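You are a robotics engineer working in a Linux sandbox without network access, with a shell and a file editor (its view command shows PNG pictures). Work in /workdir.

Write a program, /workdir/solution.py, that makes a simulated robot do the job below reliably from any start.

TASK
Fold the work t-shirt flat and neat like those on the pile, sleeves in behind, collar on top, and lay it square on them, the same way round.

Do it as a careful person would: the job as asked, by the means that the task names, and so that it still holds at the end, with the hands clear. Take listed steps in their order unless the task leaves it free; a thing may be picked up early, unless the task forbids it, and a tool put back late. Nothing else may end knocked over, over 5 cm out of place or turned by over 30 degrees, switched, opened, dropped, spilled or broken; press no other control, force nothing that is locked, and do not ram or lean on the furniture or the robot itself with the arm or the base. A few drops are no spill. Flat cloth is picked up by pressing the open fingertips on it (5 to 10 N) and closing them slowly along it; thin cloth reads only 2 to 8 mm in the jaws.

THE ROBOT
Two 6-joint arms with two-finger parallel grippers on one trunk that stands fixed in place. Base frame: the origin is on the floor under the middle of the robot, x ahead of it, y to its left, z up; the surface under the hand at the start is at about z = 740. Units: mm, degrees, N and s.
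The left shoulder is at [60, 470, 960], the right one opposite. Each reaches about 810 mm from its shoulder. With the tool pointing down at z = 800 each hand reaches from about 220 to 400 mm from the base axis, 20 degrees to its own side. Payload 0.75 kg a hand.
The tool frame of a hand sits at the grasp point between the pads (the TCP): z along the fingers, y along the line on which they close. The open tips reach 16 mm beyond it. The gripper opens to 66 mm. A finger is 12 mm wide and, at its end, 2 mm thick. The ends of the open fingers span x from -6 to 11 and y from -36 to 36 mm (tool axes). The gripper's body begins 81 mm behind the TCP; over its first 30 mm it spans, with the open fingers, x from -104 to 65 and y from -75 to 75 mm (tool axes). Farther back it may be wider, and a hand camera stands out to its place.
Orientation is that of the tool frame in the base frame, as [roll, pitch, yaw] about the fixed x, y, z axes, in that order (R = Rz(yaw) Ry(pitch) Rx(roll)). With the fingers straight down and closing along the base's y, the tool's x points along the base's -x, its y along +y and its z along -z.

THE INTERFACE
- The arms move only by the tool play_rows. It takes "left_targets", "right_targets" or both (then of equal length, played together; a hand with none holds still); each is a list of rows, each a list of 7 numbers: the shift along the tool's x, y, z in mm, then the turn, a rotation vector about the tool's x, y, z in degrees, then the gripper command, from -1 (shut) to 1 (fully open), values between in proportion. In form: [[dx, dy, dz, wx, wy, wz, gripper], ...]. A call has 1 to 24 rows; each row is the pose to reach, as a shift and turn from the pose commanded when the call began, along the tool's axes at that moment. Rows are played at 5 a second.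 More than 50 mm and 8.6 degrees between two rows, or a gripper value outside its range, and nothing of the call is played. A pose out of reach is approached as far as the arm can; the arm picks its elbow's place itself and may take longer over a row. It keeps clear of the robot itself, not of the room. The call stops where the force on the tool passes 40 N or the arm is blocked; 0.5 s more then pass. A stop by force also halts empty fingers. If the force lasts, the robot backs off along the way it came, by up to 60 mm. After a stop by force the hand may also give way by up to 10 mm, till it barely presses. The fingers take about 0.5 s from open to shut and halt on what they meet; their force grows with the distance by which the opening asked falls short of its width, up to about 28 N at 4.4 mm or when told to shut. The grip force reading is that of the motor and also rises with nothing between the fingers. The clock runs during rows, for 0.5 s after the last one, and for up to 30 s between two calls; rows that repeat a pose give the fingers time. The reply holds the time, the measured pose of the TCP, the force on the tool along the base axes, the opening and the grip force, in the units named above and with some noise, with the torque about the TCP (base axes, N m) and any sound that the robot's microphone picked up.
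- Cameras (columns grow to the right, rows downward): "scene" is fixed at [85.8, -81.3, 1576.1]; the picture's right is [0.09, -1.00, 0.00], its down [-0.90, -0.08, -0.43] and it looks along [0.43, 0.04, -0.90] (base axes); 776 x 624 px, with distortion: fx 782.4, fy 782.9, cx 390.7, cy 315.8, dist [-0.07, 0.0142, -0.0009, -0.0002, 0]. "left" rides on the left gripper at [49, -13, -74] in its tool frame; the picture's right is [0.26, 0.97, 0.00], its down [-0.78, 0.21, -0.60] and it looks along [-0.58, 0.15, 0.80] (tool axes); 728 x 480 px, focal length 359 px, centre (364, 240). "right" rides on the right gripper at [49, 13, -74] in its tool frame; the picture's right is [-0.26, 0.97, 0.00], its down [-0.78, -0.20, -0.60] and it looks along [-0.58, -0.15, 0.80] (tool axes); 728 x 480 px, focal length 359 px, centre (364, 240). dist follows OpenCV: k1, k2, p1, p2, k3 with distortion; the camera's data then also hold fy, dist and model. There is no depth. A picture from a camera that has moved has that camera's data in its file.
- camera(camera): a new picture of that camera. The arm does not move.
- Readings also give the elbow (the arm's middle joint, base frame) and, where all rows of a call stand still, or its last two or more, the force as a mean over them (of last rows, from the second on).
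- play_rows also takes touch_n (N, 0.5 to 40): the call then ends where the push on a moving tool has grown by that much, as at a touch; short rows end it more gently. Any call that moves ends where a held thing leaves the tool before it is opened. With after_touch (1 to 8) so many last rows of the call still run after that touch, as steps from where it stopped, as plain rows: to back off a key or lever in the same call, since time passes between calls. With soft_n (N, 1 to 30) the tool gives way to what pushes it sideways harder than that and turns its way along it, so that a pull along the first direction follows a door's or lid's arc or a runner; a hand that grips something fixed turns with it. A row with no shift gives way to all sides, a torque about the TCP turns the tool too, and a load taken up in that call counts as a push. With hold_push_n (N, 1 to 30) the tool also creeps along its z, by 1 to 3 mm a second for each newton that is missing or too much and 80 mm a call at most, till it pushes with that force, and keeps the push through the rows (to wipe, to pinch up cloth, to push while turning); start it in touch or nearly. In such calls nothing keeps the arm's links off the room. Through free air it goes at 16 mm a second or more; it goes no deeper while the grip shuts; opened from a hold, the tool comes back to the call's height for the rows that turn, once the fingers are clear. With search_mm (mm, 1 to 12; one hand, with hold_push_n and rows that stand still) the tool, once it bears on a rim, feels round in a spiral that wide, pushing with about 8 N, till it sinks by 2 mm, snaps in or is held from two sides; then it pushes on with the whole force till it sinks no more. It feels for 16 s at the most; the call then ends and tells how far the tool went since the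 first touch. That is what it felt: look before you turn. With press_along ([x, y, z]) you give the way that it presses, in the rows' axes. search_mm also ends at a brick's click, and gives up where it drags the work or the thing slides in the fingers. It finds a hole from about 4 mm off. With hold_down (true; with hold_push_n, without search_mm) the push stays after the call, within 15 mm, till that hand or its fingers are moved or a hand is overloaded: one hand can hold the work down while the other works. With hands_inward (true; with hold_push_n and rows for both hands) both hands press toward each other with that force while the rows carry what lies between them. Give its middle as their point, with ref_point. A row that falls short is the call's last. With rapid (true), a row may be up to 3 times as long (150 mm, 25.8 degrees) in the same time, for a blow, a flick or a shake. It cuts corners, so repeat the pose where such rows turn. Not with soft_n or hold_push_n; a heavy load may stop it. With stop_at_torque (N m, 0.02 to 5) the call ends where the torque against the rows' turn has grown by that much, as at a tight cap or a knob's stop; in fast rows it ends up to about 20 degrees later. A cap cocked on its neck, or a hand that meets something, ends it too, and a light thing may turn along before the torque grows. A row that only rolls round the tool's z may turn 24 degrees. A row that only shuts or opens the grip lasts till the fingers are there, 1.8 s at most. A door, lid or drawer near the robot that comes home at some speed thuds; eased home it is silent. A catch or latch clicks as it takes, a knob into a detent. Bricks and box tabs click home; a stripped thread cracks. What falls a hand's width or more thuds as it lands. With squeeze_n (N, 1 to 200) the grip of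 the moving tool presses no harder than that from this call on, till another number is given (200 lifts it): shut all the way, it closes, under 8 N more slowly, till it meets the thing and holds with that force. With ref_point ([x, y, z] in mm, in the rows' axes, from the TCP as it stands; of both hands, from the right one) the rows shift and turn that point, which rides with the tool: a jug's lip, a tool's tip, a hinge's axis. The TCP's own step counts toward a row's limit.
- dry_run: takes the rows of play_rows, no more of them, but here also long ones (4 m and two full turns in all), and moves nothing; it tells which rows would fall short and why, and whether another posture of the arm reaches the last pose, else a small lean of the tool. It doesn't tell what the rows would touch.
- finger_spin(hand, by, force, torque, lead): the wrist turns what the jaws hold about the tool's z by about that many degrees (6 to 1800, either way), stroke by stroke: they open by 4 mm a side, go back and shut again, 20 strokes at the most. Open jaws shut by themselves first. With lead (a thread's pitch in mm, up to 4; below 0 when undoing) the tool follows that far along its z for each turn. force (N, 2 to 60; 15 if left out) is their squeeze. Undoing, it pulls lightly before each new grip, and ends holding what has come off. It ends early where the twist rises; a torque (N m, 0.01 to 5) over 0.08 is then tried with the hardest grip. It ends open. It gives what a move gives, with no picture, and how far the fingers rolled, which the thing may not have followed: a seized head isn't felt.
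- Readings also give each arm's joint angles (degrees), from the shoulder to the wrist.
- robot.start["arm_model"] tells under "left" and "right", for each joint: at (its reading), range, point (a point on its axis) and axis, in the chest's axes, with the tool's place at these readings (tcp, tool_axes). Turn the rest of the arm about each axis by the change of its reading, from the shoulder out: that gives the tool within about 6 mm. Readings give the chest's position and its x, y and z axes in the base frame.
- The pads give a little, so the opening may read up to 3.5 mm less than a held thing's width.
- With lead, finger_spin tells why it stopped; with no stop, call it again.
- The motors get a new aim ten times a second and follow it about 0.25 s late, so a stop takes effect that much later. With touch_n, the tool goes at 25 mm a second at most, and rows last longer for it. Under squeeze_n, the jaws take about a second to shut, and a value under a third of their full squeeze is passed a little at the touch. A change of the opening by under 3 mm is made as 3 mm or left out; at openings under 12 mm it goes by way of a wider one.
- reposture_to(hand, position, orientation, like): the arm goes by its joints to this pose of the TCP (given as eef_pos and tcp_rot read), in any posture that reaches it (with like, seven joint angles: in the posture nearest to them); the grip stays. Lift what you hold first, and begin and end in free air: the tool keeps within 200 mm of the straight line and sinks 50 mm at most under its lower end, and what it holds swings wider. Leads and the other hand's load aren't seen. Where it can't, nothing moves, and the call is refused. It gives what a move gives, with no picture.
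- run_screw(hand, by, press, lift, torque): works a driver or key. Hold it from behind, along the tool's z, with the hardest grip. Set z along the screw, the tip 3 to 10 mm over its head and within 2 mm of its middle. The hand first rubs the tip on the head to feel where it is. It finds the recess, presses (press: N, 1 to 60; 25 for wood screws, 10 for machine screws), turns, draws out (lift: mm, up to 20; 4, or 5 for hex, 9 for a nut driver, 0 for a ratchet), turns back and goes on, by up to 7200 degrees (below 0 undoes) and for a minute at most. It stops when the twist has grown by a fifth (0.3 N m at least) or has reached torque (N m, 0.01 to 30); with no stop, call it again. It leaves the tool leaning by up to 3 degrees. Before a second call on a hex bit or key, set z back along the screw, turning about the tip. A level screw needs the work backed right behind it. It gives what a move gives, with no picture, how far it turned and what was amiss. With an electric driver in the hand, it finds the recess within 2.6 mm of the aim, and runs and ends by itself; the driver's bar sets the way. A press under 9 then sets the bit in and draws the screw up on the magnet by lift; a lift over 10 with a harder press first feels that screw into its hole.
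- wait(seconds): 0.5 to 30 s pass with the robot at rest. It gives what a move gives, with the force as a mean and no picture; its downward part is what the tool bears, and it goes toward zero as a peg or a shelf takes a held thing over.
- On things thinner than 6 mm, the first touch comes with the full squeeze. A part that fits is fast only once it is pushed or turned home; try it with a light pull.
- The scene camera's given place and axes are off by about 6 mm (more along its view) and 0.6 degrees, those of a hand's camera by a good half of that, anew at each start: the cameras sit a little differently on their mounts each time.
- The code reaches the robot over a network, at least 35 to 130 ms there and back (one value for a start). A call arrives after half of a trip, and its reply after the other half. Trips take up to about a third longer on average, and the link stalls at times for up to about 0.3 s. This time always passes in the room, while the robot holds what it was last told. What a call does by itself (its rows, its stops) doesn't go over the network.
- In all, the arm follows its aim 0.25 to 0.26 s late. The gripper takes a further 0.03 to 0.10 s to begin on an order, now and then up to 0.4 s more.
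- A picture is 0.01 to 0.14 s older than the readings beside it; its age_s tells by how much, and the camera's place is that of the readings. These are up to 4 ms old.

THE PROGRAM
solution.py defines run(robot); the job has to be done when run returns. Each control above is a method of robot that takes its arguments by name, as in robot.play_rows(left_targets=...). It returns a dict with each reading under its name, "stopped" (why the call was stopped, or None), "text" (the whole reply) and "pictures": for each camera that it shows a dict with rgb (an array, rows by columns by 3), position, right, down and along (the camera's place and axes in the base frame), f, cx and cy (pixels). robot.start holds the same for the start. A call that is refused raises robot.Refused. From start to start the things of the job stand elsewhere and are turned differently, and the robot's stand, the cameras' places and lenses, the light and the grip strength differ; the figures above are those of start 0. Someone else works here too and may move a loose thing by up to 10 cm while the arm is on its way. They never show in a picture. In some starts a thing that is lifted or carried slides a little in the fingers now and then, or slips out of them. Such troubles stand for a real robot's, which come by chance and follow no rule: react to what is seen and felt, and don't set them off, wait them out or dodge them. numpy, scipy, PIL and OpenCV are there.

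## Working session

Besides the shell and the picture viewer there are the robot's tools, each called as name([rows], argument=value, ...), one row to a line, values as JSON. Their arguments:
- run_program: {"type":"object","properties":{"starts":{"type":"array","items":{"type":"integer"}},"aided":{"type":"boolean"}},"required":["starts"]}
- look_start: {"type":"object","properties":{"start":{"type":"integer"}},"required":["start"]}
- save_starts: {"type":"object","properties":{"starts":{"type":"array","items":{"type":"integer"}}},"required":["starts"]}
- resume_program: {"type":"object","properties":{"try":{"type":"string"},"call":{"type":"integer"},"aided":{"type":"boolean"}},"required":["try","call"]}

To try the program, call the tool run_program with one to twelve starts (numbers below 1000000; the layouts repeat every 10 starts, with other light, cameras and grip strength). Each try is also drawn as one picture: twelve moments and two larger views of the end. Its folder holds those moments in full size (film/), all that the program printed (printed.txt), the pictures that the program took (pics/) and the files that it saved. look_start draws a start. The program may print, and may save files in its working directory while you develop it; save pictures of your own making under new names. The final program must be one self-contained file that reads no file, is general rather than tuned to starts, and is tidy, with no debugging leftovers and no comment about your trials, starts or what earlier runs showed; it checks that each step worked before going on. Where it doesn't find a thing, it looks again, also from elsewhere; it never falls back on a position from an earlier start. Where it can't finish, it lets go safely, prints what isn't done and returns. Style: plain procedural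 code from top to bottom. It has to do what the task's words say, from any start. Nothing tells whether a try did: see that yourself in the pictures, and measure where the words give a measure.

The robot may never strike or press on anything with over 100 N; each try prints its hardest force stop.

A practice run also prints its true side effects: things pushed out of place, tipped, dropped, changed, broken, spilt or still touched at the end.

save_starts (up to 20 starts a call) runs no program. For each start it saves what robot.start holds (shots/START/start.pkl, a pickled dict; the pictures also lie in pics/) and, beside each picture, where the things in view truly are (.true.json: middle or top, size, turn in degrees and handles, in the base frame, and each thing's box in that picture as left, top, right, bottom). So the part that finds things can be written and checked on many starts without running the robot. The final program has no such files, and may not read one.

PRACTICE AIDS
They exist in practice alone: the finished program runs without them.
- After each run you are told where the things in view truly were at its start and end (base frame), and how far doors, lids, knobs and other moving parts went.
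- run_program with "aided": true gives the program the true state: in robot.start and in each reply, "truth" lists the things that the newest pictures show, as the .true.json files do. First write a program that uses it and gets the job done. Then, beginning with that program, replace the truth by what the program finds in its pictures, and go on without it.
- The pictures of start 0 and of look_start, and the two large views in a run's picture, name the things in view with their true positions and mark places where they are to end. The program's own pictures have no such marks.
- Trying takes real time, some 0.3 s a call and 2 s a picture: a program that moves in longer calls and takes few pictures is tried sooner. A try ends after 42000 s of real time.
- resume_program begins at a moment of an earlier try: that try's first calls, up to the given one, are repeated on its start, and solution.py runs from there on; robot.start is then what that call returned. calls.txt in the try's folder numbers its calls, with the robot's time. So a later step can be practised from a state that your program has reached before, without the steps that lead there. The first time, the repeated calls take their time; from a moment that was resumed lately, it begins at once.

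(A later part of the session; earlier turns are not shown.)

View /workdir/pics/m.png

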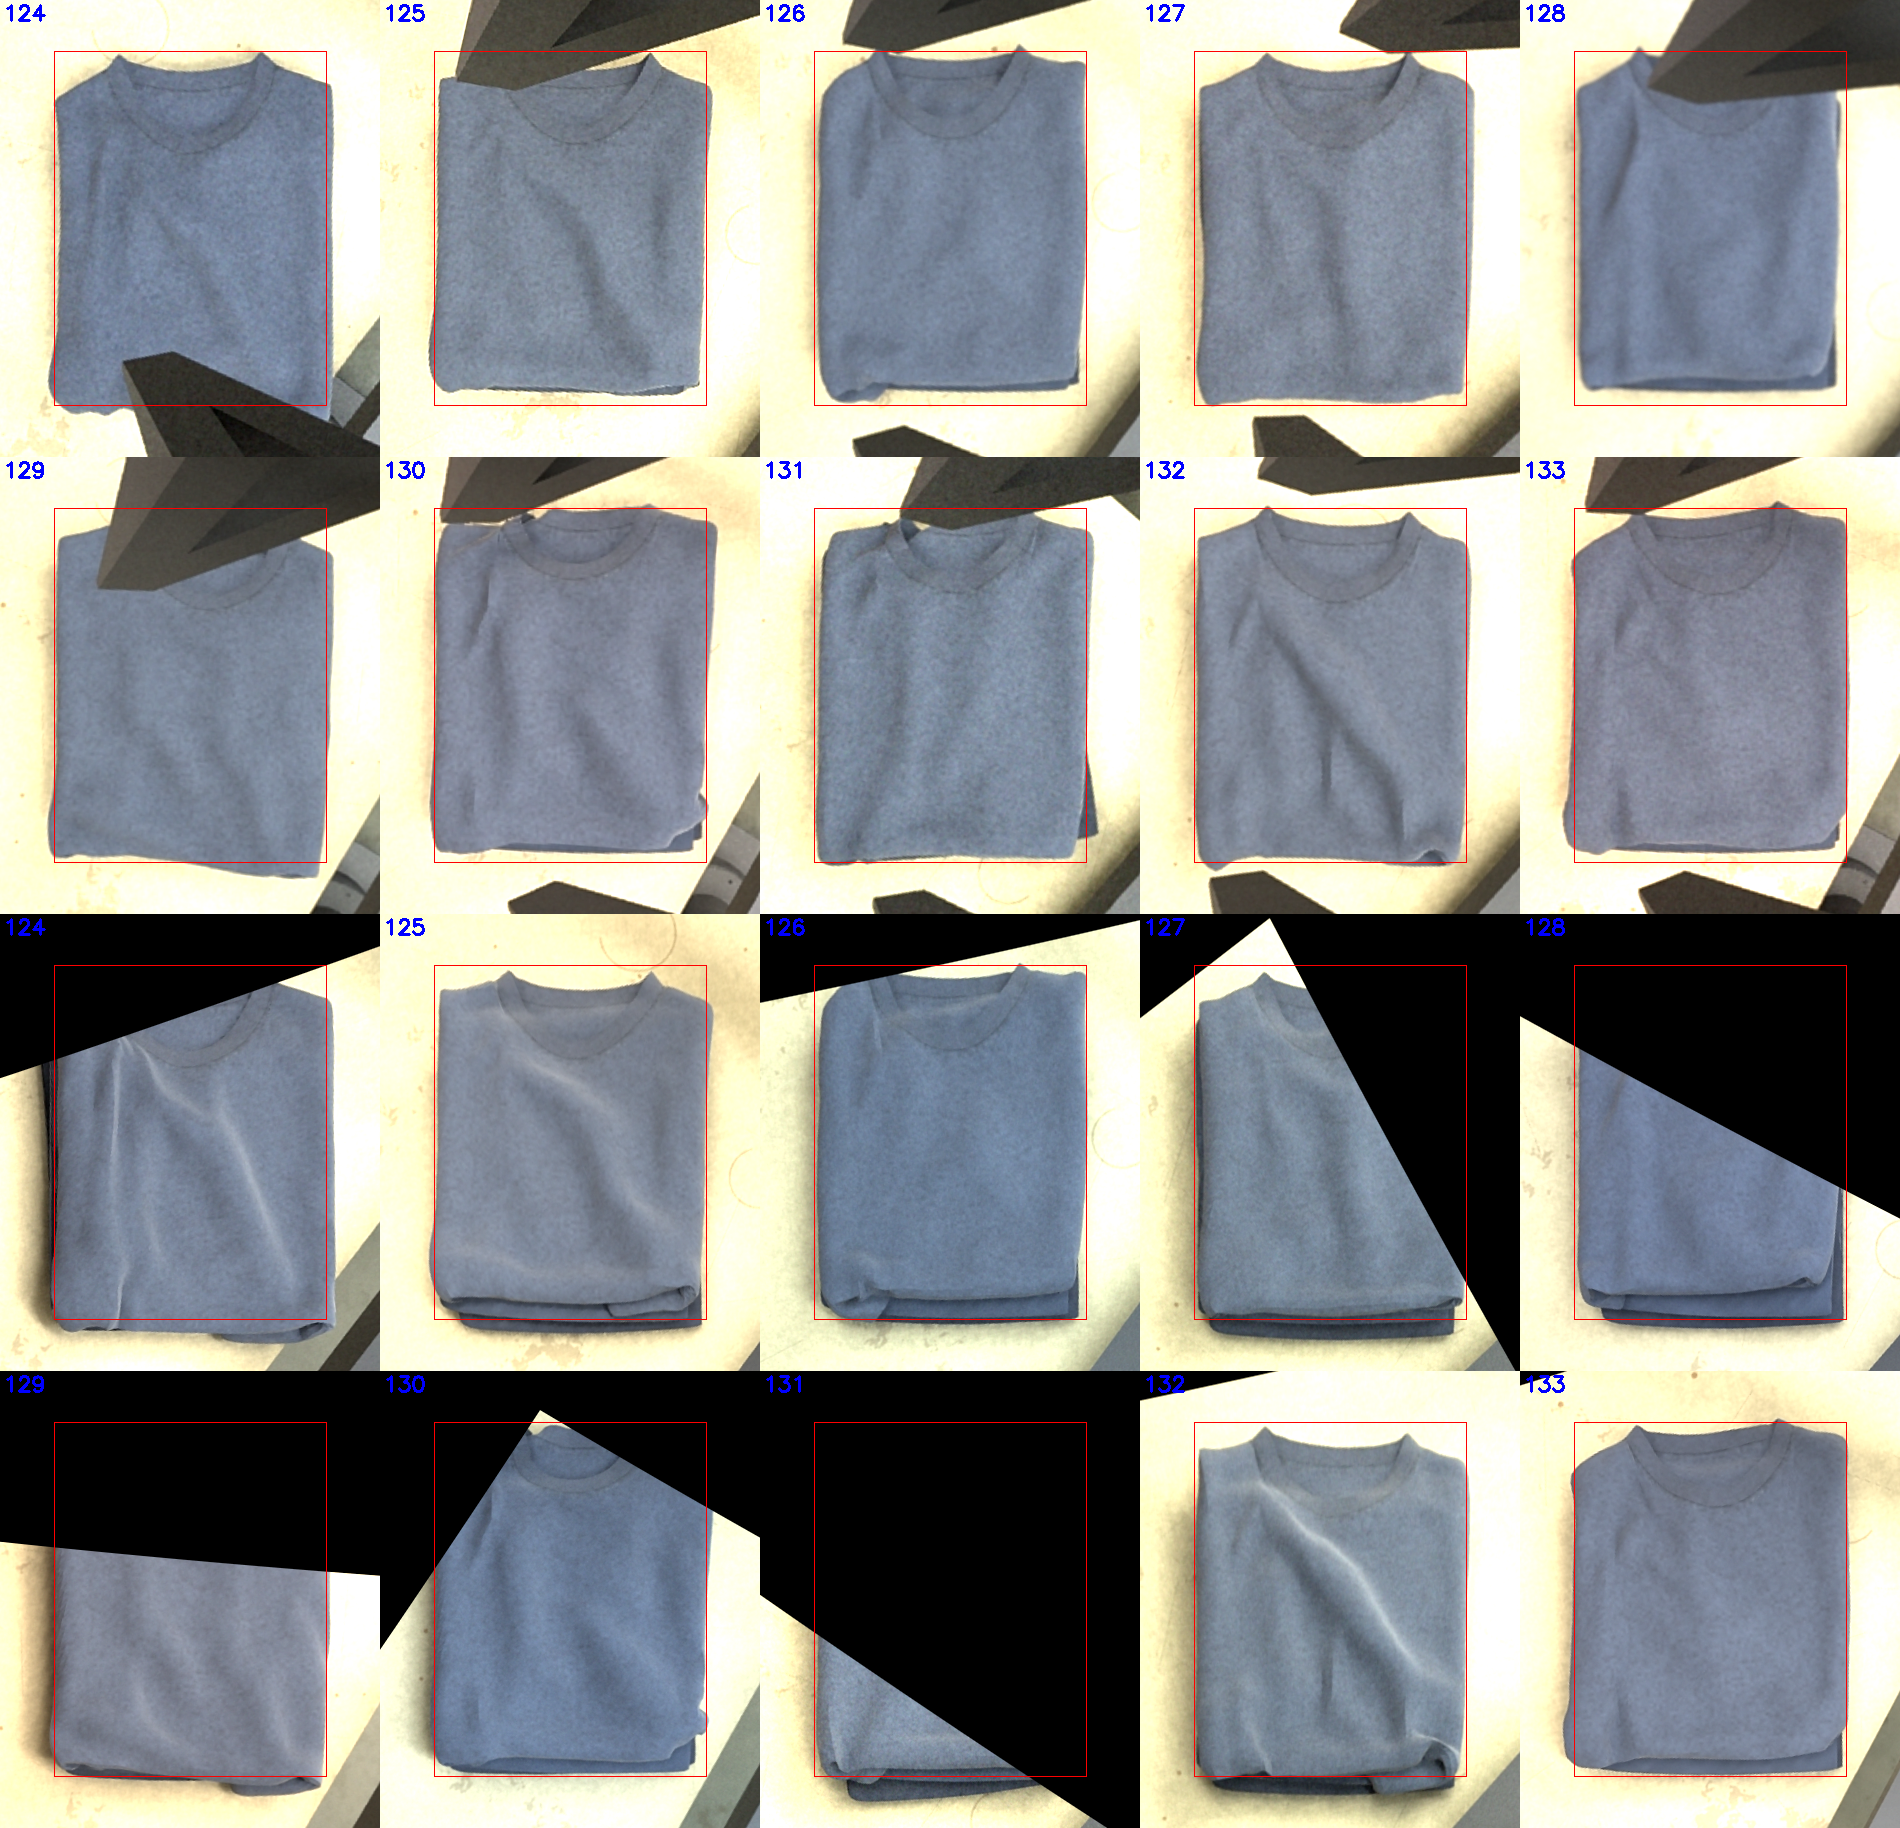

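View /workdir/runs/060_start132/film.png

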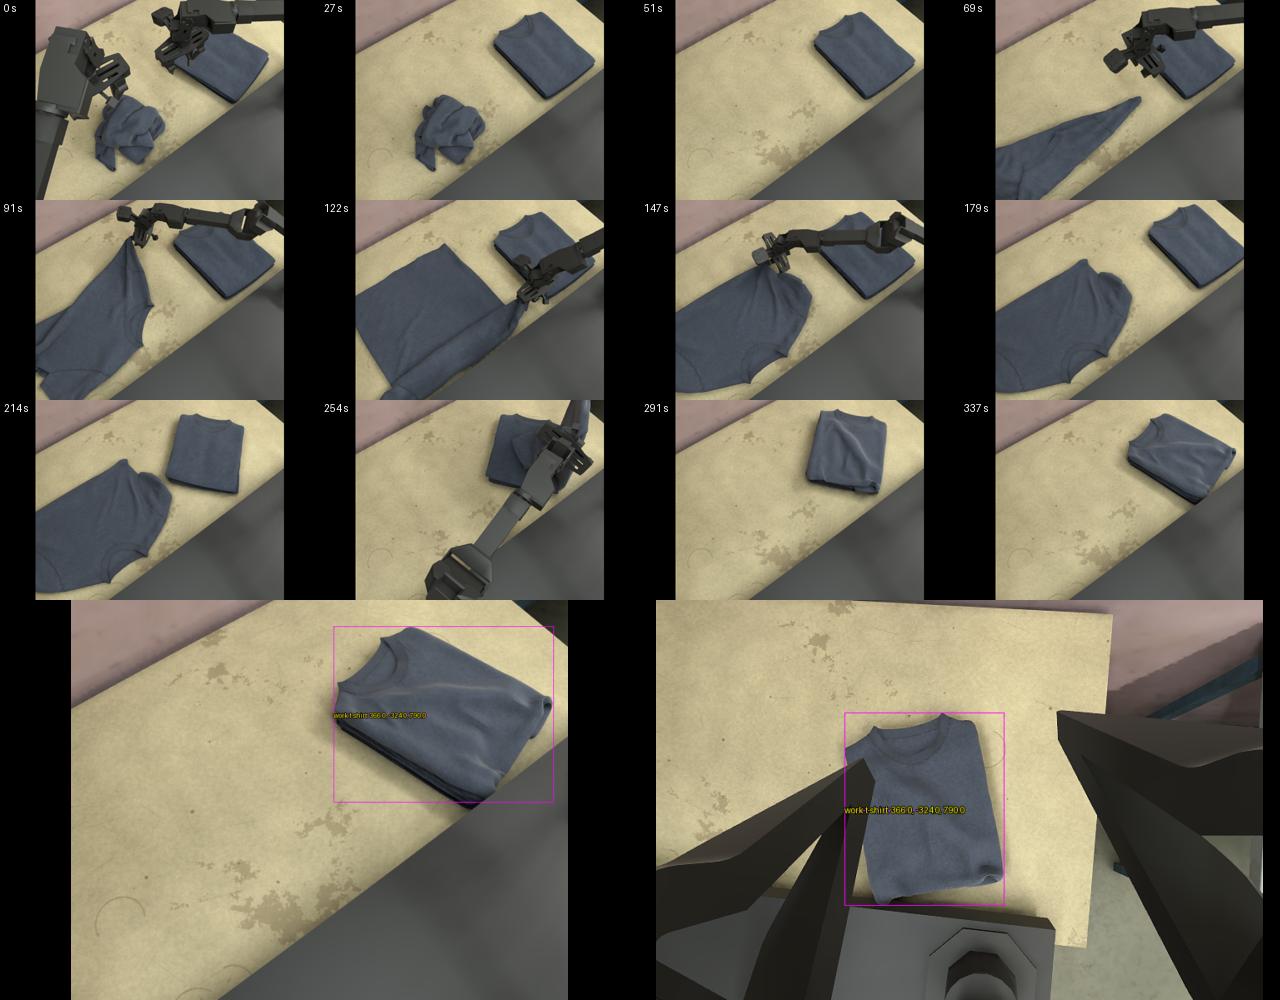

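```bash
cd /workdir; ls runs/060_start132/pics | tail -12; tail -5 runs/060_start132/calls.txt; cat tools/sim_push.py; cat tools/measure.py; cat tools/ends.py
```

```text
201_left.json
201_left.png
202_right.json
202_right.png
205_right.json
205_right.png
210_scene.json
210_scene.png
211_left.json
211_left.png
212_right.json
212_right.png
181 331.9 s play_rows
182 336.1 s play_rows
183 336.2 s camera
184 336.4 s camera
185 336.9 s camera
exec(open('/workdir/tools/dev.py').read())
MANY=float(os.environ.get('MANY',20));SIG=float(os.environ.get('SIG',.8));rng=np.random.default_rng(1)
homes=[(501,-427,21),(399,-268,10),(399,-308,16),(491,-438,-12),(452,-245,10),(385,-465,3),(403,-433,-8),(405,-367,-13),(411,-416,12),(455,-424,-10),(540,-520,24),(375,-200,-20),(380,-530,-22),(530,-220,25),(372,-350,0),(500,-245,20),(500,-250,-12),(490,-310,18),(410,-245,-13),(390,-260,0),(470,-260,21),(505,-340,5),(390,-350,2)]
for h in [homes[int(a)] for a in sys.argv[1].split(',')]:
    t0=time.time()
    state['pile']=state['home']=np.array(h,float)-[float(sys.argv[2]),0,0]; P=[(g,push_planner(g,y)) for g,y in ((out_of_the_way,50),(within_reach,float(os.environ.get("YL",-70))),(back_home,150))]
    t0=time.time()-t0; res=[]; shown=0
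    for t in range(16):
        p=state['home'].copy(); r=[]
        for g,b in P:
            n=0; tr=[]
            try:
                while not g(p) and n<16:
                    q=b(p,[]).copy(); tr.append((p.round().tolist(),q.round().tolist())); q[3]+=rng.normal(0,7); p=slid(p,q)+rng.normal(0,[4,4,1.5]); n+=1
            except Trouble: n=-1
            if (n<0 or n>9) and shown<2 and len(sys.argv)>3: shown+=1; print(g.__name__,*tr,p,sep='\n   ')
            r.append(n)
        res.append(r)
    print(h,round(t0),np.array(res).T.tolist())
# measure.py runs : first packet of runs without log, in the pile's frame
exec(open('/workdir/tools/dev.py').read())
from multiprocessing import Pool
def one(run):
    F=pics(run); N={num(f):f for f in F if num(f)}; cam=lambda n:N.get(n,'_x.png')[:-4].split('_')[-1]
    checks=[n for n in N if cam(n)=='scene' and cam(n+1)=='right']
    if not checks: return []
    last=checks[-1]; checks=[n for n in checks if n>last-12]
    see=max(n for n in N if n<checks[0] and cam(n)=='scene' and cam(n+2)=='right')
    views_of([N[n] for n in N if n<=4]+[N[n] for n in N if cam(n)=='scene' and n<=see]); g=state['grain']
    V=views_of([N[see+i] for i in range(3)]+[N[see+4]],g); P,s=fit_pile(V[:3],PILE_OUTLINE,PILE_TOP,np.array([440,-300,-50.]))
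    try: length=measure_half(V,shirt_mask(V,P))[1]
    except Trouble: length=0
    W=views_of([N[n+i] for n in checks for i in (0,1)],state['grain']); R=[v for v in W if 'right' in v['file']]
    B=covered_border(R,P)
    def ext(ax,lo,hi): s=B[(B[:,1-ax]>lo)&(B[:,1-ax]<hi),ax]; return int(s.min()),int(s.max())
    print(run,'half',int(length),'u',ext(0,-999,999),'v',ext(1,-999,999),'size',np.ptp(B,axis=0).astype(int),'v front',ext(1,90,150),'mid',ext(1,-30,30),'rear',ext(1,-170,-110),'pile',P.round(),flush=True)
    return [label(pile_view(v,P,792,s=1.05),run[9:]) for v in (R[0],W[0])]
ims=[i for i in Pool(2).map(one,sys.argv[1:]) if i]
grid([i[0] for i in ims]+[i[1] for i in ims],5)
# ends.py runs : crops of the two large end views
import sys,cv2,numpy as np
ims=[]
for run in sys.argv[1:]:
    im=cv2.imread(f'/workdir/runs/{run}/film.png')[600:]
    for part in (im[:,:640],im[:,640:]):
        m=(part[...,0]>200)&(part[...,2]>200)&(part[...,1]<80); r,c=np.nonzero(m)
        cy,cx=((r.min()+r.max())//2,(c.min()+c.max())//2) if len(r) else (200,320)
        t=cv2.getRectSubPix(part,(260,240),(float(cx),float(cy))); t=cv2.resize(np.clip(t*1.5,0,255).astype(np.uint8),None,fx=1.8,fy=1.8,interpolation=cv2.INTER_CUBIC)
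        cv2.putText(t,run[9:],(3,20),0,.7,(255,0,0),2); ims.append(t)
ims+=[0*ims[0]]*(-len(ims)%4)
cv2.imwrite('/workdir/pics/m.png',np.vstack([np.hstack(ims[i:i+4]) for i in range(0,len(ims),4)]))
```

```bash
cd /workdir; cat src/a_head.py src/g_steps.py
```

```text
"""Folds the t-shirt like those on the pile and lays it on them. Units: mm and degrees, base frame."""
import re
from collections import Counter
from contextlib import suppress

import cv2
import numpy as np
from scipy.ndimage import gaussian_filter
from scipy.optimize import least_squares
from scipy.spatial.transform import Rotation

TABLE = 740.0
PILE_TOP = 779.0
SHIRT_TOP = 792.0
SHOULDER = {'left': np.array([60.0, 470, 960]), 'right': np.array([60.0, -470, 960])}
HANDS = ('left', 'right')
ATTEMPTS = 12

state = {}


class Trouble(Exception):
    """A step did not work. The reason may be followed by the remedies to try, one for each time that it occurs."""


# ---------------------------------------------------------------- plane geometry

def way(deg):
    return np.array([np.cos(np.radians(deg)), np.sin(np.radians(deg))])


def bearing(v):
    return np.degrees(np.arctan2(v[1], v[0]))


def wrap(deg):
    return (deg + 180) % 360 - 180


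def turned(deg, r):
    r = np.asarray(r, float)
    c, s = np.cos(np.radians(deg)), np.sin(np.radians(deg))
    return np.stack([c * r[..., 0] - s * r[..., 1], s * r[..., 0] + c * r[..., 1]], -1)


def placed(pose, r):
    """Point r of a thing whose pose is (x, y, turn)."""
    return pose[..., :2] + turned(pose[..., 2], r)


def relative(pose, p):
    return turned(-pose[2], np.asarray(p, float) - pose[:2])


def at(xy, z):
    xy = np.asarray(xy, float)
    return np.concatenate([xy, np.broadcast_to(z, xy.shape[:-1])[..., None]], -1)



# ---------------------------------------------------------------- spreading the shirt

def see_shirt():
    """Views, and the shirt's cells on the map. A pile that someone has moved belongs where it is now."""
    before = state['pile']
    views = look(['left']) if holds('right') else see_pile(before)
    if np.linalg.norm(state['pile'][:2] - before[:2]) > 30:
        state['home'] = state['home'] + state['pile'] - before
    move(rapid=True, left=[goal([390, 470, 1290], 165, 30), goal(), goal()])
    views += filter(None, [take_view('left')])
    state['room'] = room_chart(views)
    return views, shirt_mask(views, state['pile'])


def first_reachable(hand, mask, tips, heading=None):
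    for tip in tips:
        place, inward = place_at(mask, tip)
        pose = pinch_pose(hand, place, inward if heading is None else heading)
        if pose:
            return pose
    raise Trouble(f'the {hand} hand reaches no end of the shirt', 'afresh', 'other end')


def lay_out_long(hand):
    """Hangs the shirt from this hand and lays it along the table's front, the held end to the right."""
    p, beside_pile = aim(hand), edge(state['pile'], 90) + 70
    if hand == 'left':
        hang = [goal([380, np.clip(p[1], 150, 480), 1250], -30, 0), goal([335, 640, 1480], -30)]
        lay = [goal([330, 620, 1430]), goal([320, max(-40, beside_pile), 790], -60, 0)]
    else:
        hang = [goal([380, max(70, beside_pile + 110), 1280], 60, 0)]
        lay = [goal([370, max(60, beside_pile + 110), 1120]), goal([320, max(-90, beside_pile), 790], 90, 0)]
    move(**{hand: [goal(at(p[:2], max(p[2], 930))), *hang]})
    check_hold([hand])
    state.update(covered=False, shape=(PILE_OUTLINE, PILE_TOP))
    move(**{hand: lay})
    release([hand])


def park(hand):
    release([hand])
    move(**{hand: [goal(SHOULDER[hand] + [300, 0, 140], lean=0)]})


def let_go():
    """Opens and raises both hands, after laying on the table what hangs from them."""
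    for hand in sorted(HANDS, key=holds):
        hangs = list(filter(holds, HANDS)) == [hand] and aim(hand)[2] > 900
        for step in (lay_out_long, park) if hangs else (park,):
            with suppress(Trouble):
                step(hand)


def start_afresh(toward):
    """Lays the shirt out long from an end that lies toward the given vector."""
    for _ in range(4):
        try:
            mask = see_shirt()[1]
            pose = pinch_pose('left', *place_at(mask, tips_of(mask, toward)[0]))
            if pose:
                pinch({'left': pose})
                return lay_out_long('left')
            toward = [0, -3]
            pinch({'right': first_reachable('right', mask, tips_of(mask, toward))})
            lay_out_long('right')
        except Trouble:
            note('TROUBLE', _tb.format_exc(0))  #D
            let_go()
    raise Trouble('the shirt could not be picked up')


def stretch_out(away, lower):
    """Lifts the shirt with both hands, so that it falls open, and lays it down away from the robot or toward it.
    The right hand keeps its hold. The hands go lower where the shirt hangs short, as it does from a narrow hold."""
    gap = np.linalg.norm(aim('left') - aim('right'))
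    drop = np.clip(np.interp(gap, [590, 635], [55, 0]) + lower, 0, 80)
    aside = next((y for y in (0, 25) if lookup(state['room'], [700, 395 - y]) > 15), 50)
    right, span = (-105, min(gap, 670)) if away else (-195 - aside, min(gap + 90, 685))
    note('rope', away, gap, width('left'), width('right'))  #D

    def both(*waypoints):
        move(left=[tips_to('left', [x - behind, right + span - slack, z], -45) for x, behind, z, slack in waypoints],
             right=[tips_to('right', [x, right + slack, z], 45) for x, _, z, slack in waypoints])
        check_hold(HANDS)

    if away:
        both((340, 0, 950, 20), (275, 0, 1270, 0))
        both((280, 0, 1160, 0), (430, 40, 930, 0), (640, 110, 815, 5), (635, 110, 785, 20))
    else:
        both((480, 60, 1020, 50), (470, 0, 1340, 20), (520, 0, 1365, 0))
        end = max(225, 193 + drop)
        both((690, 0, 1355, 0), (700, 0, 1320 - drop, 0), (680, 0, 1282 - drop, 0), (450, 0, 1052 - drop, 0),
             (end, 0, end + 602 - drop, 8), (max(end, 238), 0, 795, 35), (max(end, 252), 0, 790, 40))
        move(right=[goal(head=0)])
    release(['left'])


def spread_out(away):
    """Holds the shirt by the cuff at its right end. Held at the hem too and laid away from the robot, it shows its
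    other cuff; held at both cuffs and laid toward the robot, it lies flat. Gives the ends of the cross fold."""
    mask = see_shirt()[1]
    if np.ptp(border_of(mask)[:, 1]) < (580 if away else 480):
        raise Trouble('the shirt does not lie at full length', 'other end')
    if away:
        poses = {'right': first_reachable('right', mask, tips_of(mask, [0, -3])[:2])}
    else:
        poses = {hand: first_reachable(hand, mask, [find_cuff(mask, side)], -60 * side)
                 for hand, side in zip(HANDS, (1, -1))}
    side, was_away, lower = 1, True, 0 if away else -55
    for _ in range(7):
        checkpoint('unspread')  #D
        if 'left' not in poses:
            held = poses['right'][0] if poses else aim('right')
            border, corners = corners_of(mask, 40, 0.42)
            ends = [p for p in border[corners] if np.linalg.norm(p - held[:2]) > 400]
            poses['left'] = first_reachable('left', mask, sorted(ends, key=lambda p: -p @ [side, 0.8]), -45)
        pinch(poses, opening=0.4)
        stretch_out(away, lower)
        mask = see_shirt()[1]
        waist = not away and find_waist(mask)
        if waist:
            release(['right'])
            return waist
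        hem = not away and find_far_edge(border_of(mask))
        if not away:
            lower = 30 if hem and placed(hem[0], [0, 160])[0] < 660 and lower >= 0 else 0
        poses, side = {}, -1 if away else 1
        away, was_away = bool(hem) or not (away or was_away), away
    raise Trouble('the shirt did not fall open', 'other end')


# ---------------------------------------------------------------- folding

def fold_across(ends):
    """Hangs the shirt from the ends of its cross fold, so that its wrinkles drop out, and draws it flat."""
    poses = {hand: pinch_pose(hand, *ends[hand]) for hand in HANDS}
    if not all(poses.values()):
        raise Trouble('the fold is out of reach', 'spread', 'afresh')
    gathered = sum(18 * abs(np.sin(np.radians(poses[hand][1] - ends[hand][1]))) for hand in HANDS)
    half_span = (np.linalg.norm(ends['left'][0] - ends['right'][0]) - gathered + 8) / 2
    note('fold ends', ends, poses, half_span)  #D

    def both(*waypoints):
        ways = {}
        for hand, side in zip(HANDS, (1, -1)):
            head = poses[hand][1] - ends[hand][1] - 90 * side
            ways[hand] = [tips_to(hand, [x, 228 + side * half_span, z], head) for x, z in waypoints]
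        move(**ways)
        check_hold(HANDS)

    pinch(poses, opening=0.7)
    note('widths', width('left'), width('right'))  #D
    both((200 + aim('left')[0] / 2, 950), (330, 1160), (203, 1155))
    both((200, 1120), (213, 1055), (390, 990), (592, 758))
    release(HANDS)


def take_fold_line(half, grips):
    """Pinches all layers on the right fold line, this far from the cross fold."""
    poses = {hand: pinch_pose(hand, placed(half, [grips[hand], 143]), half[2] - 190, slant=21) for hand in HANDS}
    if not all(poses.values()):
        raise Trouble('the fold line is out of reach', 'smooth', 'spread')
    pinch(poses, lift=18)
    note('widths', width('left'), width('right'), poses)  #D
    if width('right') < 4.3:
        raise Trouble('the right hand does not get all layers', 'smooth', 'spread')


def fold_onto_pile(half, length):
    """Lifts the half-folded shirt along its right fold line, so that this side hangs behind, carries it over the
    pile and lays it down in a U, which turns the left side under."""
    pile = state['pile']
    head = pile[2] + 170
    for v, z in ((70, 1010), (125, 960)):
        move(rapid=z > 1000, **{hand: [goal(at(placed(pile, [u, v]), z), head, 0), goal()]
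                                for hand, u in zip(HANDS, (-170, 110))})
    errors = {hand: (reading_error(hand)[0] + measured(hand) - aim(hand)) * [1, 1, 0] for hand in HANDS}
    move(rapid=True, left=[goal([480, 200, 1050], 0, 0)], right=[goal([400, -250, 1050], 30, 0)])

    grips = {'left': 18, 'right': max(262, length - 104)}
    take_fold_line(half, grips)
    ends = {'left': grips['left'] - length / 2 - 1, 'right': grips['right'] - length / 2 + 7}
    half_span = (ends['right'] - ends['left']) / 2
    middle = (aim('left') + aim('right'))[:2] / 2
    shift(HANDS, [0, 0, 60])
    swing = [(0, middle + [0, 60], 1000), (20, (450, 130), 1200), (55, (480, 60), 1270), (90, (500, -50), 1280)]
    move(**{hand: [goal(at(centre + side * half_span * way(turn), z), turn - 10, 21 * way(-10))
                   for turn, centre, z in swing] for hand, side in zip(HANDS, (1, -1))})
    check_hold(HANDS)

    def lay(step, *waypoints):
        """Each waypoint: how far ahead the hands are, the place of each across the pile, and their height."""
        ways = {hand: [] for hand in HANDS}
        for ahead, *places, z in waypoints:
            along = np.sqrt(4 * half_span ** 2 - (places[0] - places[1]) ** 2)
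            for hand, u, v in zip(HANDS, (0, along), places):
                xy = placed(pile, [ends['left'] + ahead + u, v])
                ways[hand].append(tips_to(hand, at(xy, PILE_TOP + z) - errors[hand], head))
        move(step, **ways)
        check_hold(HANDS)

    state['covered'] = True
    lay(45, (9, 170, 150, 490))
    checkpoint('hang')  #D
    state['robot'].wait(seconds=1)
    state['n'] += 1  #D
    lay(25, (9, 150, 125, 440), (9, 50, 15, 335), (9, -134, -174, 325), (9, -129, -163, 290), (9, -111, -136, 263))
    lay(30, (8, -88, -109, 236), (6, 2, -12, 135), (3, 99, 93, 32), (3, 125, 118, 14))
    release(HANDS)


def pat_down():
    """Presses the folds of the laid shirt flat with the open fingertips."""
    look(['left'])
    places = [(-150, -95, 0), (-150, 95, 0), (-130, 115, 90), (80, 110, 90), (-40, -112, 90), (-125, -115, 90)]
    for u, v, turn in places:
        pose = pinch_pose('right', placed(state['pile'], [u, v]), state['pile'][2] + turn, PILE_TOP + 9)
        if pose:
            p, head, lean = pose
            try:
                move(right=[goal(p + [0, 0, 80], head, lean, 0.6)] + [goal(p + [0, 0, z]) for z in (15, 0, 1, 80)])
            except Trouble:
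                note('TROUBLE', _tb.format_exc(0))  #D
                shift(['right'], [0, 0, 80])


def lies_square():
    """Whether the shirt lies on the pile, collar up and within its edges. From now on the pile is known by the shape
    that it has with the shirt."""
    views = []
    for aside in ((-10, 100, 0), (0, 0, 0), (30, 70, -30), (-20, 40, -30)):
        if len(views) < 2:
            views += look(['right'], aside)[1:]
    border = covered_border(views, state['pile']) if views else None
    if border is None:
        return False
    state['shape'] = cv2.approxPolyDP(border.astype(np.float32), 3, True)[:, 0].astype(float), SHIRT_TOP
    note('VERDICT', border.min(0), border.max(0), np.ptp(border, axis=0)); report(); checkpoint('seen')  #D
    outside = (np.abs(border) > PILE_HALF + 25).any(axis=1)
    return outside.sum() * CELL < 16 and collar_on_pile(views, state['pile'])


def take_off_pile():
    """Brings the shirt from the pile back to the table, if the fingers find it there."""
    for place in ((-140, 100), (120, 100), (0, 0), (120, -90), (-120, -90)):
        for hand in HANDS:
            xy = placed(state['pile'], place)
            pose = pinch_pose(hand, xy, azimuth(hand, xy), SHIRT_TOP)
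            if pose and state['covered']:
                with suppress(Trouble):
                    pinch({hand: pose}, opening=0.4)
                    lay_out_long(hand)
                let_go()
    state.update(covered=False, shape=(PILE_OUTLINE, PILE_TOP))
    see_pile(state['pile'])
```

```bash
cd /workdir; cat src/d_find.py; cat tools/dev.py
```

```text
# ---------------------------------------------------------------- finding the pile and the shirt

# Outline of a folded shirt, its collar toward +x.
PILE_OUTLINE = np.array([[-171, -135], [142, -137], [175, -72], [163, -30], [163, 30], [175, 72], [142, 137],
                         [-171, 135], [-177, 0]], float)
PILE_HALF = np.array([186.0, 143.0])

# The cross fold lies this far from the hem.
LOWER_HALF = 315.0


def outline_points(polygon, gap=12):
    """Points along an anticlockwise polygon, and the outward normals there."""
    points, normals = [], []
    for a, b in zip(polygon, np.roll(polygon, -1, axis=0)):
        length = np.linalg.norm(b - a)
        count = max(1, round(length / gap))
        points += [a + (b - a) * (i + 0.5) / count for i in range(count)]
        normals += [turned(-90, b - a) / length] * count
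    return np.array(points), np.array(normals)


def pose_grid(centre, spans, steps):
    ranges = [c + np.arange(-span, span + step / 2, step) for c, span, step in zip(centre, spans, steps)]
    return np.stack(np.meshgrid(*ranges), -1).reshape(-1, 3)


def fit_pile(views, outline, top, near):
    """The pose of the pile, as (x, y, direction of the collar), and the share of its outline that shows."""
    chart = chart_of(views[::-1], TABLE + 6, top)

    def scores(poses, margin, gap):
        points, normals = outline_points(outline, gap)
        smooth = cv2.GaussianBlur(chart, (0, 0), margin / CELL / 2)
        parts = [(lookup(smooth, placed(some[:, None], points - margin * normals))
                  - lookup(smooth, placed(some[:, None], points + margin * normals))).mean(1) / 2
                 for some in np.array_split(poses, len(poses) // 4000 + 1)]
        return np.concatenate(parts)

    poses = pose_grid((480, -250, 0), (260, 450, 90), (14, 14, 6)) if near is None else \
        pose_grid(near, (130, 130, 36), (10, 10, 4))
    pose = poses[scores(poses, 18, 40).argmax()]
    best = []
    for pose in [pose] + ([pose + [0, 0, 180]] if near is None else []):
        for margin, size in ((10, 4), (5, 1.5)):
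            poses = pose_grid(pose, (5 * size, 5 * size, 1.5 * size), (size, size, 0.3 * size))
            score = scores(poses, margin, 12)
            pose = poses[score.argmax()]
        best.append((score.max(), np.array([*pose[:2], wrap(pose[2])])))
    score, pose = max(best, key=lambda pair: pair[0])
    return pose, score


def shirt_mask(views, pile):
    """The map cells of the largest piece of cloth beside the pile."""
    chart = chart_of(views, TABLE + 5)
    hidden = np.zeros(chart.shape, np.uint8)
    outline = placed(pile, [[180, 142], [-180, 142], [-180, -142], [180, -142]])
    for view in views:
        eye = view['position']
        shadow = eye[:2] + (outline - eye[:2]) * (eye[2] - TABLE) / (eye[2] - PILE_TOP)
        hull = cv2.convexHull(cell_of(np.r_[outline, shadow])[:, ::-1].astype(np.int32))
        cv2.fillConvexPoly(hidden, hull, 1)
    cloth = (chart > 0.3) & (cv2.dilate(hidden, disc(5)) == 0) & (MAP_XY[..., 0] > 150) & (MAP_XY[..., 0] < 820)
    cloth = cv2.morphologyEx(cloth.astype(np.uint8), cv2.MORPH_OPEN, disc(2))
    cloth = cv2.morphologyEx(cloth, cv2.MORPH_CLOSE, disc(3))
    contours = cv2.findContours(cloth, cv2.RETR_EXTERNAL, cv2.CHAIN_APPROX_NONE)[0]
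    largest = max(contours, key=cv2.contourArea, default=None)
    if largest is None or cv2.contourArea(largest) * CELL ** 2 < 10000:
        raise Trouble('the shirt was not seen')
    return cv2.drawContours(np.zeros_like(cloth), [largest], 0, 1, -1)


def border_of(mask):
    """The border of a mask as points, anticlockwise."""
    contour = max(cv2.findContours(mask, cv2.RETR_EXTERNAL, cv2.CHAIN_APPROX_NONE)[0], key=len)[:, 0]
    points = MAP_XY[contour[:, 1], contour[:, 0]]
    return points if cv2.contourArea(points.astype(np.float32), True) > 0 else points[::-1]


def place_at(mask, tip):
    """Where to pinch an end of the cloth, and the direction from that end into the cloth."""
    inside = MAP_XY[mask > 0]
    inward = bearing(inside[np.linalg.norm(inside - tip, axis=1) < 45].mean(0) - tip)
    return np.maximum(tip + 22 * way(inward), [252, -np.inf]), inward


def tips_of(mask, toward):
    """The ends that stick out, best first. Ends that lie toward the given vector count more."""
    border = border_of(mask)
    body = cv2.morphologyEx(mask, cv2.MORPH_OPEN, disc(17))
    jutting = np.minimum(lookup(cv2.distanceTransform(1 - body, cv2.DIST_L2, 5), border) * CELL, 60)
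    score = np.linalg.norm(border - MAP_XY[mask > 0].mean(0), axis=1) + jutting + border @ toward
    tips = []
    while len(tips) < 6 and score.max() > -np.inf:
        tips.append(border[score.argmax()])
        score[np.linalg.norm(border - tips[-1], axis=1) < 90] = -np.inf
    return tips


def corners_of(mask, radius, sharpness):
    """The border, and the indices on it of corners where cloth fills less than this share of a disc."""
    border, kernel = border_of(mask), disc(round(radius / CELL))
    filled = lookup(cv2.filter2D(mask.astype(np.float32), -1, kernel / kernel.sum()), border)
    least = np.min([np.roll(filled, i) for i in range(-8, 9)], axis=0)
    return border, np.flatnonzero((filled == least) & (filled < sharpness))


def find_cuff(mask, side):
    """The near end of the sleeve that sticks out on this side (1 left, -1 right) of the half-folded shirt."""
    border = border_of(mask)
    outer = border[side * border[:, 1] > (side * border[:, 1]).max() - 25]
    return outer[np.argmax(outer @ [-0.3, side])]


def seam_chart(view, level):
    """Thin dark lines in the cloth, as complex numbers whose angle is twice that of the line's normal."""
    cloth = cv2.erode((sample(view, view['kind'], MAP_XY, level) > 0.5).astype(np.uint8), disc(3))
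    grey = sample(view, view['grey'], MAP_XY, level)
    xx, xy, yy = (gaussian_filter(grey, 1.3, order=order) for order in ((2, 0), (1, 1), (0, 2)))
    across = xx - yy + 2j * xy
    dark = np.maximum(xx + yy + np.abs(across), 0)
    noise = np.median(dark[cloth > 0]) if cloth.any() else 1
    return gaussian_filter(np.tanh((dark / (3 * noise + 1e-6)) ** 2) * cloth * np.exp(1j * np.angle(across)), 1.3)


def collar_scores(seams, poses):
    """How well the two lines of the collar's front band show. A pose is the middle between the collar's peaks and
    the direction of the head."""
    t = np.radians(np.linspace(-78, 78, 25))
    best = -1
    for depth in (39, 46, 53, 60, 67, 74, 81):
        arcs = [np.stack([-(depth + band) * np.cos(t) ** 1.1, (73 + band) * np.sin(t)], -1) for band in (0, 20)]
        normals = np.angle(np.concatenate([np.gradient(arc, axis=0) @ [1j, -1] for arc in arcs]))
        found = lookup(seams, placed(poses[:, None], np.concatenate(arcs)))
        best = np.maximum(best, (found * np.exp(-2j * (normals + np.radians(poses[:, 2:])))).real.mean(1))
    return best


def find_collar(views, mask, heading):
    """The pose of the collar, whose peaks must lie on the shirt's border and point about this way, front up."""
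    border, corners = corners_of(mask, 20, 0.47)
    poses = np.reshape([[*(border[a] + border[b]) / 2, bearing(border[b] - border[a]) - 90]
                        for a in corners for b in corners
                        if 125 < np.linalg.norm(border[b] - border[a]) < 175 and (b - a) % len(border) < 130], (-1, 3))
    poses = poses[(np.abs(wrap(poses[:, 2] - heading)) < 15) & (lookup(mask, placed(poses, [-6, 0])) == 0)]
    if not len(poses):
        raise Trouble('the collar does not lie free', 'spread', 'spread', 'afresh')
    near = (poses[:, None] + pose_grid((0, 0, 0), (8, 8, 6), (4, 4, 3))).reshape(-1, 3)
    scores = np.max([collar_scores(seam_chart(view, TABLE + 5), near).reshape(len(poses), -1)
                     for view in views], (0, 2))
    note('collar', poses[scores.argmax()], scores.max())  #D
    if scores.max() < 0.2:
        raise Trouble('the front of the collar does not show', 'other end')
    return poses[scores.argmax()]


def find_far_edge(border):
    """The pose of the cloth's far edge and the indices of its two ends. None unless it is long and straight."""
    left, right = (np.argmax(border @ way(angle)) for angle in (40, -45))
    points = np.roll(border, -right, axis=0)[:(left - right) % len(border)][25:-25]
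    if len(points) < 110:
        return None
    slope, offset = np.polyfit(points[:, 1], points[:, 0], 1)
    line = np.array([offset, 0, -np.degrees(np.arctan(slope))])
    return (line, left, right) if abs(line[2]) < 20 and np.abs(relative(line, points)[:, 0]).max() < 22 else None


def find_waist(mask):
    """For each hand the place on its side where the cross fold belongs, and the direction from there along the fold.
    None unless the lower half of the shirt lies flat, its hem away from the robot and no sleeve in the way."""
    border = border_of(mask)
    hem = find_far_edge(border)
    if not hem:
        return None
    line, left, right = hem
    ends = []
    for corner, side in ((left, 1), (right, -1)):
        down, across = relative(line, border[(corner + side * np.arange(300)) % len(border)]).T
        flank = np.s_[np.argmax(down < -50):np.argmax(down < -260)]
        if len(down[flank]) < 60:
            return None
        fit = np.polyfit(down[flank], across[flank], 1)
        bulge = side * (across - np.polyval(fit, down))
        sleeve = next(iter(-down[(bulge > 16) & (down < -260)]), np.inf)
        ends.append([-LOWER_HALF, np.polyval(fit, -LOWER_HALF) - 18 * side])
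        note('waist', line, placed(line, ends[-1]), 'flaw', np.abs(bulge[flank]).max(), 'clear', sleeve - LOWER_HALF)  #D
        if np.abs(bulge[flank]).max() > 22 or sleeve < LOWER_HALF + 36:
            return None
    if not 408 < ends[0][1] - ends[1][1] < 470:
        return None
    return {hand: (placed(line, end), line[2] - 90 * side) for hand, end, side in zip(HANDS, ends, (1, -1))}


def fold_edge(border):
    edge = find_far_edge(border)
    if not edge:
        raise Trouble('the shirt is not folded straight across', 'spread', 'afresh')
    return edge[0]


def find_fold(mask):
    """For each hand a place near its end of the cross fold, and the direction from there along the fold."""
    border = border_of(mask)
    line = fold_edge(border)
    along = relative(line, border)
    along = along[along[:, 0] > -25, 1]
    return {'left': (placed(line, [-18, along.max() - 18]), line[2] - 90),
            'right': (placed(line, [-18, along.min() + 18]), line[2] + 90)}


def measure_half(views, mask):
    """The pose of the shirt folded in half (middle of the fold, direction of the collar) and its length."""
    line = fold_edge(border_of(mask))
    collar = find_collar(views, mask, line[2] + 180)
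    back, middle = relative(line, collar[:2])
    skew = wrap(collar[2] - line[2] - 180)
    note('half', collar, 'length', -back, 'skew', skew)  #D
    if not 347 < -back < 392 or abs(skew) > 7:
        raise Trouble('the cross fold is not where it belongs', 'spread', 'spread', 'afresh')
    return np.array([*placed(line, [0, middle]), line[2] + 180]), -back


def covered_border(views, pile):
    """The border of the pile with the shirt on it, in the pile's frame. None where no cloth shows there."""
    charts = np.array([chart_of([view], SHIRT_TOP) for view in views])
    cloth = ((charts.max(0) > 0.3) & (charts.min(0) > -0.3)).astype(np.uint8)
    cloth = cv2.morphologyEx(cv2.morphologyEx(cloth, cv2.MORPH_CLOSE, disc(2)), cv2.MORPH_OPEN, disc(2))
    pieces = cv2.connectedComponents(cloth)[1]
    piece = lookup(pieces, placed(pile, PILE_OUTLINE / 2)).max()
    return relative(pile, border_of((pieces == piece).astype(np.uint8))) if piece else None


def collar_on_pile(views, pile):
    poses = pose_grid((170, 0, 0), (32, 28, 9), (4, 4, 3))
    poses = at(placed(pile, poses[:, :2]), pile[2] + poses[:, 2])
    score = max(collar_scores(seam_chart(view, PILE_TOP + 6), poses).max() for view in views)
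    note('collar on pile', score)  #D
    return score > 0.2
import glob,json,os,re,time,sys
for f in sorted(glob.glob('/workdir/src/[a-y]_*.py')): exec(compile(open(f).read(),f,'exec'))
np.set_printoptions(suppress=True,linewidth=200,precision=1)
def picture(f):
    f=f.replace('.png',''); c=json.load(open(f+'.json')); c['rgb']=cv2.imread(f+'.png')[...,::-1].copy(); return c
def pics(run,cam=''): return sorted(glob.glob(f'/workdir/keep/{run}/pics/*{cam}.png'),key=num)
def num(f): return int(f.split('/')[-1].split('_')[0])
def grid(ims,cols):
    h=max(i.shape[0] for i in ims); w=max(i.shape[1] for i in ims)
    ims=[np.pad(i if i.ndim==3 else np.dstack([i]*3),((0,h-i.shape[0]),(0,w-i.shape[1]),(0,0))) for i in ims]; ims+=[0*ims[0]]*(-len(ims)%cols)
    cv2.imwrite('/workdir/pics/m.png',np.vstack([np.hstack(ims[i:i+cols]) for i in range(0,len(ims),cols)]))
def views_of(files,grain=None):
    state.setdefault('change',{h:np.zeros(6) for h in HANDS})
    out=[]; state['grain']=np.zeros(MAP_XY.shape[:2],np.float32) if grain is None else grain
    class R:
        def camera(s,camera): return {'pictures':{camera:picture(f)}}
    state['robot']=R()
    for f in files:
        v=take_view(f[:-4].split('_')[-1])
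        if v is not None: v['file']=f; out.append(v)
    return out
def trace_picture(*a): pass
def photo(views,z=745):
    out=np.zeros(MAP_XY.shape[:2]+(3,),np.uint8); have=np.zeros(MAP_XY.shape[:2],bool)
    for v in views:
        im=cv2.imread(v['file']); k=sample(v,np.abs(v['kind']),MAP_XY,z); k=cv2.morphologyEx((k>.5).astype(np.uint8),cv2.MORPH_CLOSE,disc(3))>0
        b=v['kind']>0; g=130/np.median(im[...,0][b]) if b.any() else 1
        t=np.clip(sample(v,im,MAP_XY,z)*g,0,255).astype(np.uint8); m=(k&~have)|(~have&(out.sum(2)==0)); out[m]=t[m]; have|=k
    return out
def px(p): return tuple(int(round(x)) for x in cell_of(p)[::-1])
def poly(im,P,c=(0,0,255),closed=True): cv2.polylines(im,[np.array([px(p) for p in P])],closed,c,1)

def note(*a): pass
def trace_move(*a): pass
def checkpoint(*a): pass
import pickle,zlib
def load_ck(run,name):
    f=sorted(glob.glob(f'/workdir/runs/{run}/ck_{name}*.bin'),key=lambda f:int(f[:-4].split('_')[-1]))[-1]
    state.update(pickle.loads(zlib.decompress(open(f,'rb').read()))); state['grain']=state['grain'].astype(np.float32)/30
    return int(f[:-4].split('_')[-1])
def last_look(run,k=-1):
    F=pics(run); i=[i for i,f in enumerate(F) if 'scene' in f and '/000_' not in f][k]; return [f for f in F[i:i+4] if f==F[i] or 'scene' not in f][:3+(len(F)>i+3 and int(F[i+3].split('/')[-1][:3])-int(F[i+2].split('/')[-1][:3])<=3 and 'left' in F[i+3])]
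def look_views(run,name,k=-1):
    load_ck(run,name); return views_of(last_look(run,k),state['grain'])
def mark(im,t):
    for i,c in enumerate(t['own_corners']): cv2.circle(im,px(c[:2]),3,(0,255,255) if i<2 else (0,0,255),-1)
    cv2.circle(im,px(t['neck'][:2]),3,(0,255,0),-1)
def look_at(run,ck):
    """views of the last look before this checkpoint"""
    n=load_ck(run,ck); L=[l.split() for l in open(f'/workdir/runs/{run}/log.txt') if re.match(r' #\d+ picture',l)]
    F=pics(run)[-len(L):]; idx=[i for i,l in enumerate(L) if int(l[0][1:])<=n]; i=max(i for i in idx if L[i][2]=='scene')
    return views_of([F[k] for k in idx if i<=k<i+4 and int(L[k][0][1:])-int(L[i][0][1:])<=4],state['grain'])
def pile_view(v,P,z=800,s=1.0,hu=240,hv=200,box=True):
    r,c=np.mgrid[0:int(2*hu/s),0:int(2*hv/s)]; xy=placed(P,np.stack([hu-r*s,hv-c*s],-1))
    im=cv2.imread(v['file']); b=v['kind']>0; g=150/np.median(im[...,0][b])
    t=np.clip(sample(v,im,xy,z)*g,0,255).astype(np.uint8)
    if box: cv2.rectangle(t,(int((hv-143)/s),int((hu-186)/s)),(int((hv+143)/s),int((hu+186)/s)),(0,0,255),1)
    return t
def looks(run):
    """every look of a run: (call number, files, true own corners + neck)"""
    lines=open(f'/workdir/runs/{run}/log.txt').read().split('\n'); L=[(i,l.split()) for i,l in enumerate(lines) if re.match(r' #\d+ picture',l)]
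    F=pics(run)[-len(L):]; out=[]
    for k,(i,l) in enumerate(L):
        if l[2]=='scene':
            n=int(l[0][1:]); ks=[k]
            for j in range(k+1,min(k+4,len(L))):
                if L[j][1][2]=='scene' or int(L[j][1][0][1:])-n>(2 if j<k+3 else 4) or (j==k+3 and L[j][1][2]!='left'): break
                ks.append(j)
            m=re.match(r'  TRUE shirt (\[\[.*?\]\]) (\[.*?\])',lines[i+1])
            out.append((n,[F[j] for j in ks],m and {'own_corners':eval(m[1]),'neck':eval(m[2])}))
    return out
def last_grain(run):
    f=max(glob.glob(f'/workdir/runs/{run}/ck_*.bin'),key=lambda f:int(f[:-4].split('_')[-1])); state.update(pickle.loads(zlib.decompress(open(f,'rb').read()))); state['grain']=state['grain'].astype(np.float32)/30; return state['grain']
def label(im,t): cv2.putText(im,str(t),(3,20),0,.7,(255,0,0),2); return im
def mark(im,t):
    if not t: return
    for i,c in enumerate(t['own_corners']): cv2.circle(im,px(c[:2]),3,(0,255,255) if i<2 else (0,0,255),-1); cv2.putText(im,str(i),px(c[:2]),0,.45,(255,255,255),1)
    cv2.circle(im,px(t['neck'][:2]),3,(0,255,0),-1)
def shirt_looks(run):
    """every see_shirt of a run: (call, files, truth, later pinch places)"""
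    lines=open(f'/workdir/runs/{run}/log.txt').read().split('\n'); L=[(i,l.split()) for i,l in enumerate(lines) if re.match(r' #\d+ picture',l)]
    F=pics(run)[-len(L):]; out=[]
    for k,(i,l) in enumerate(L):
        if l[2]=='left' and re.search(r'l \[ *390 +470 +1290',lines[i-1]):
            j=max(j for j in range(k) if L[j][1][2]=='scene')
            m=re.match(r'  TRUE shirt (\[\[.*?\]\]) (\[.*?\])',lines[L[j][0]+1])
            P=[]
            for a in range(i+1,len(lines)):
                if 'picture' in lines[a]:
                    P=[np.array(re.search(r'\[(.*?)\]',b)[1].split(),float) for b in lines[a-2:a] if re.match(r' #\d+ t',b)]; break
            out.append((int(L[j][1][0][1:]),F[j:k+1],m and {'own_corners':eval(m[1]),'neck':eval(m[2])},P))
    return out
```

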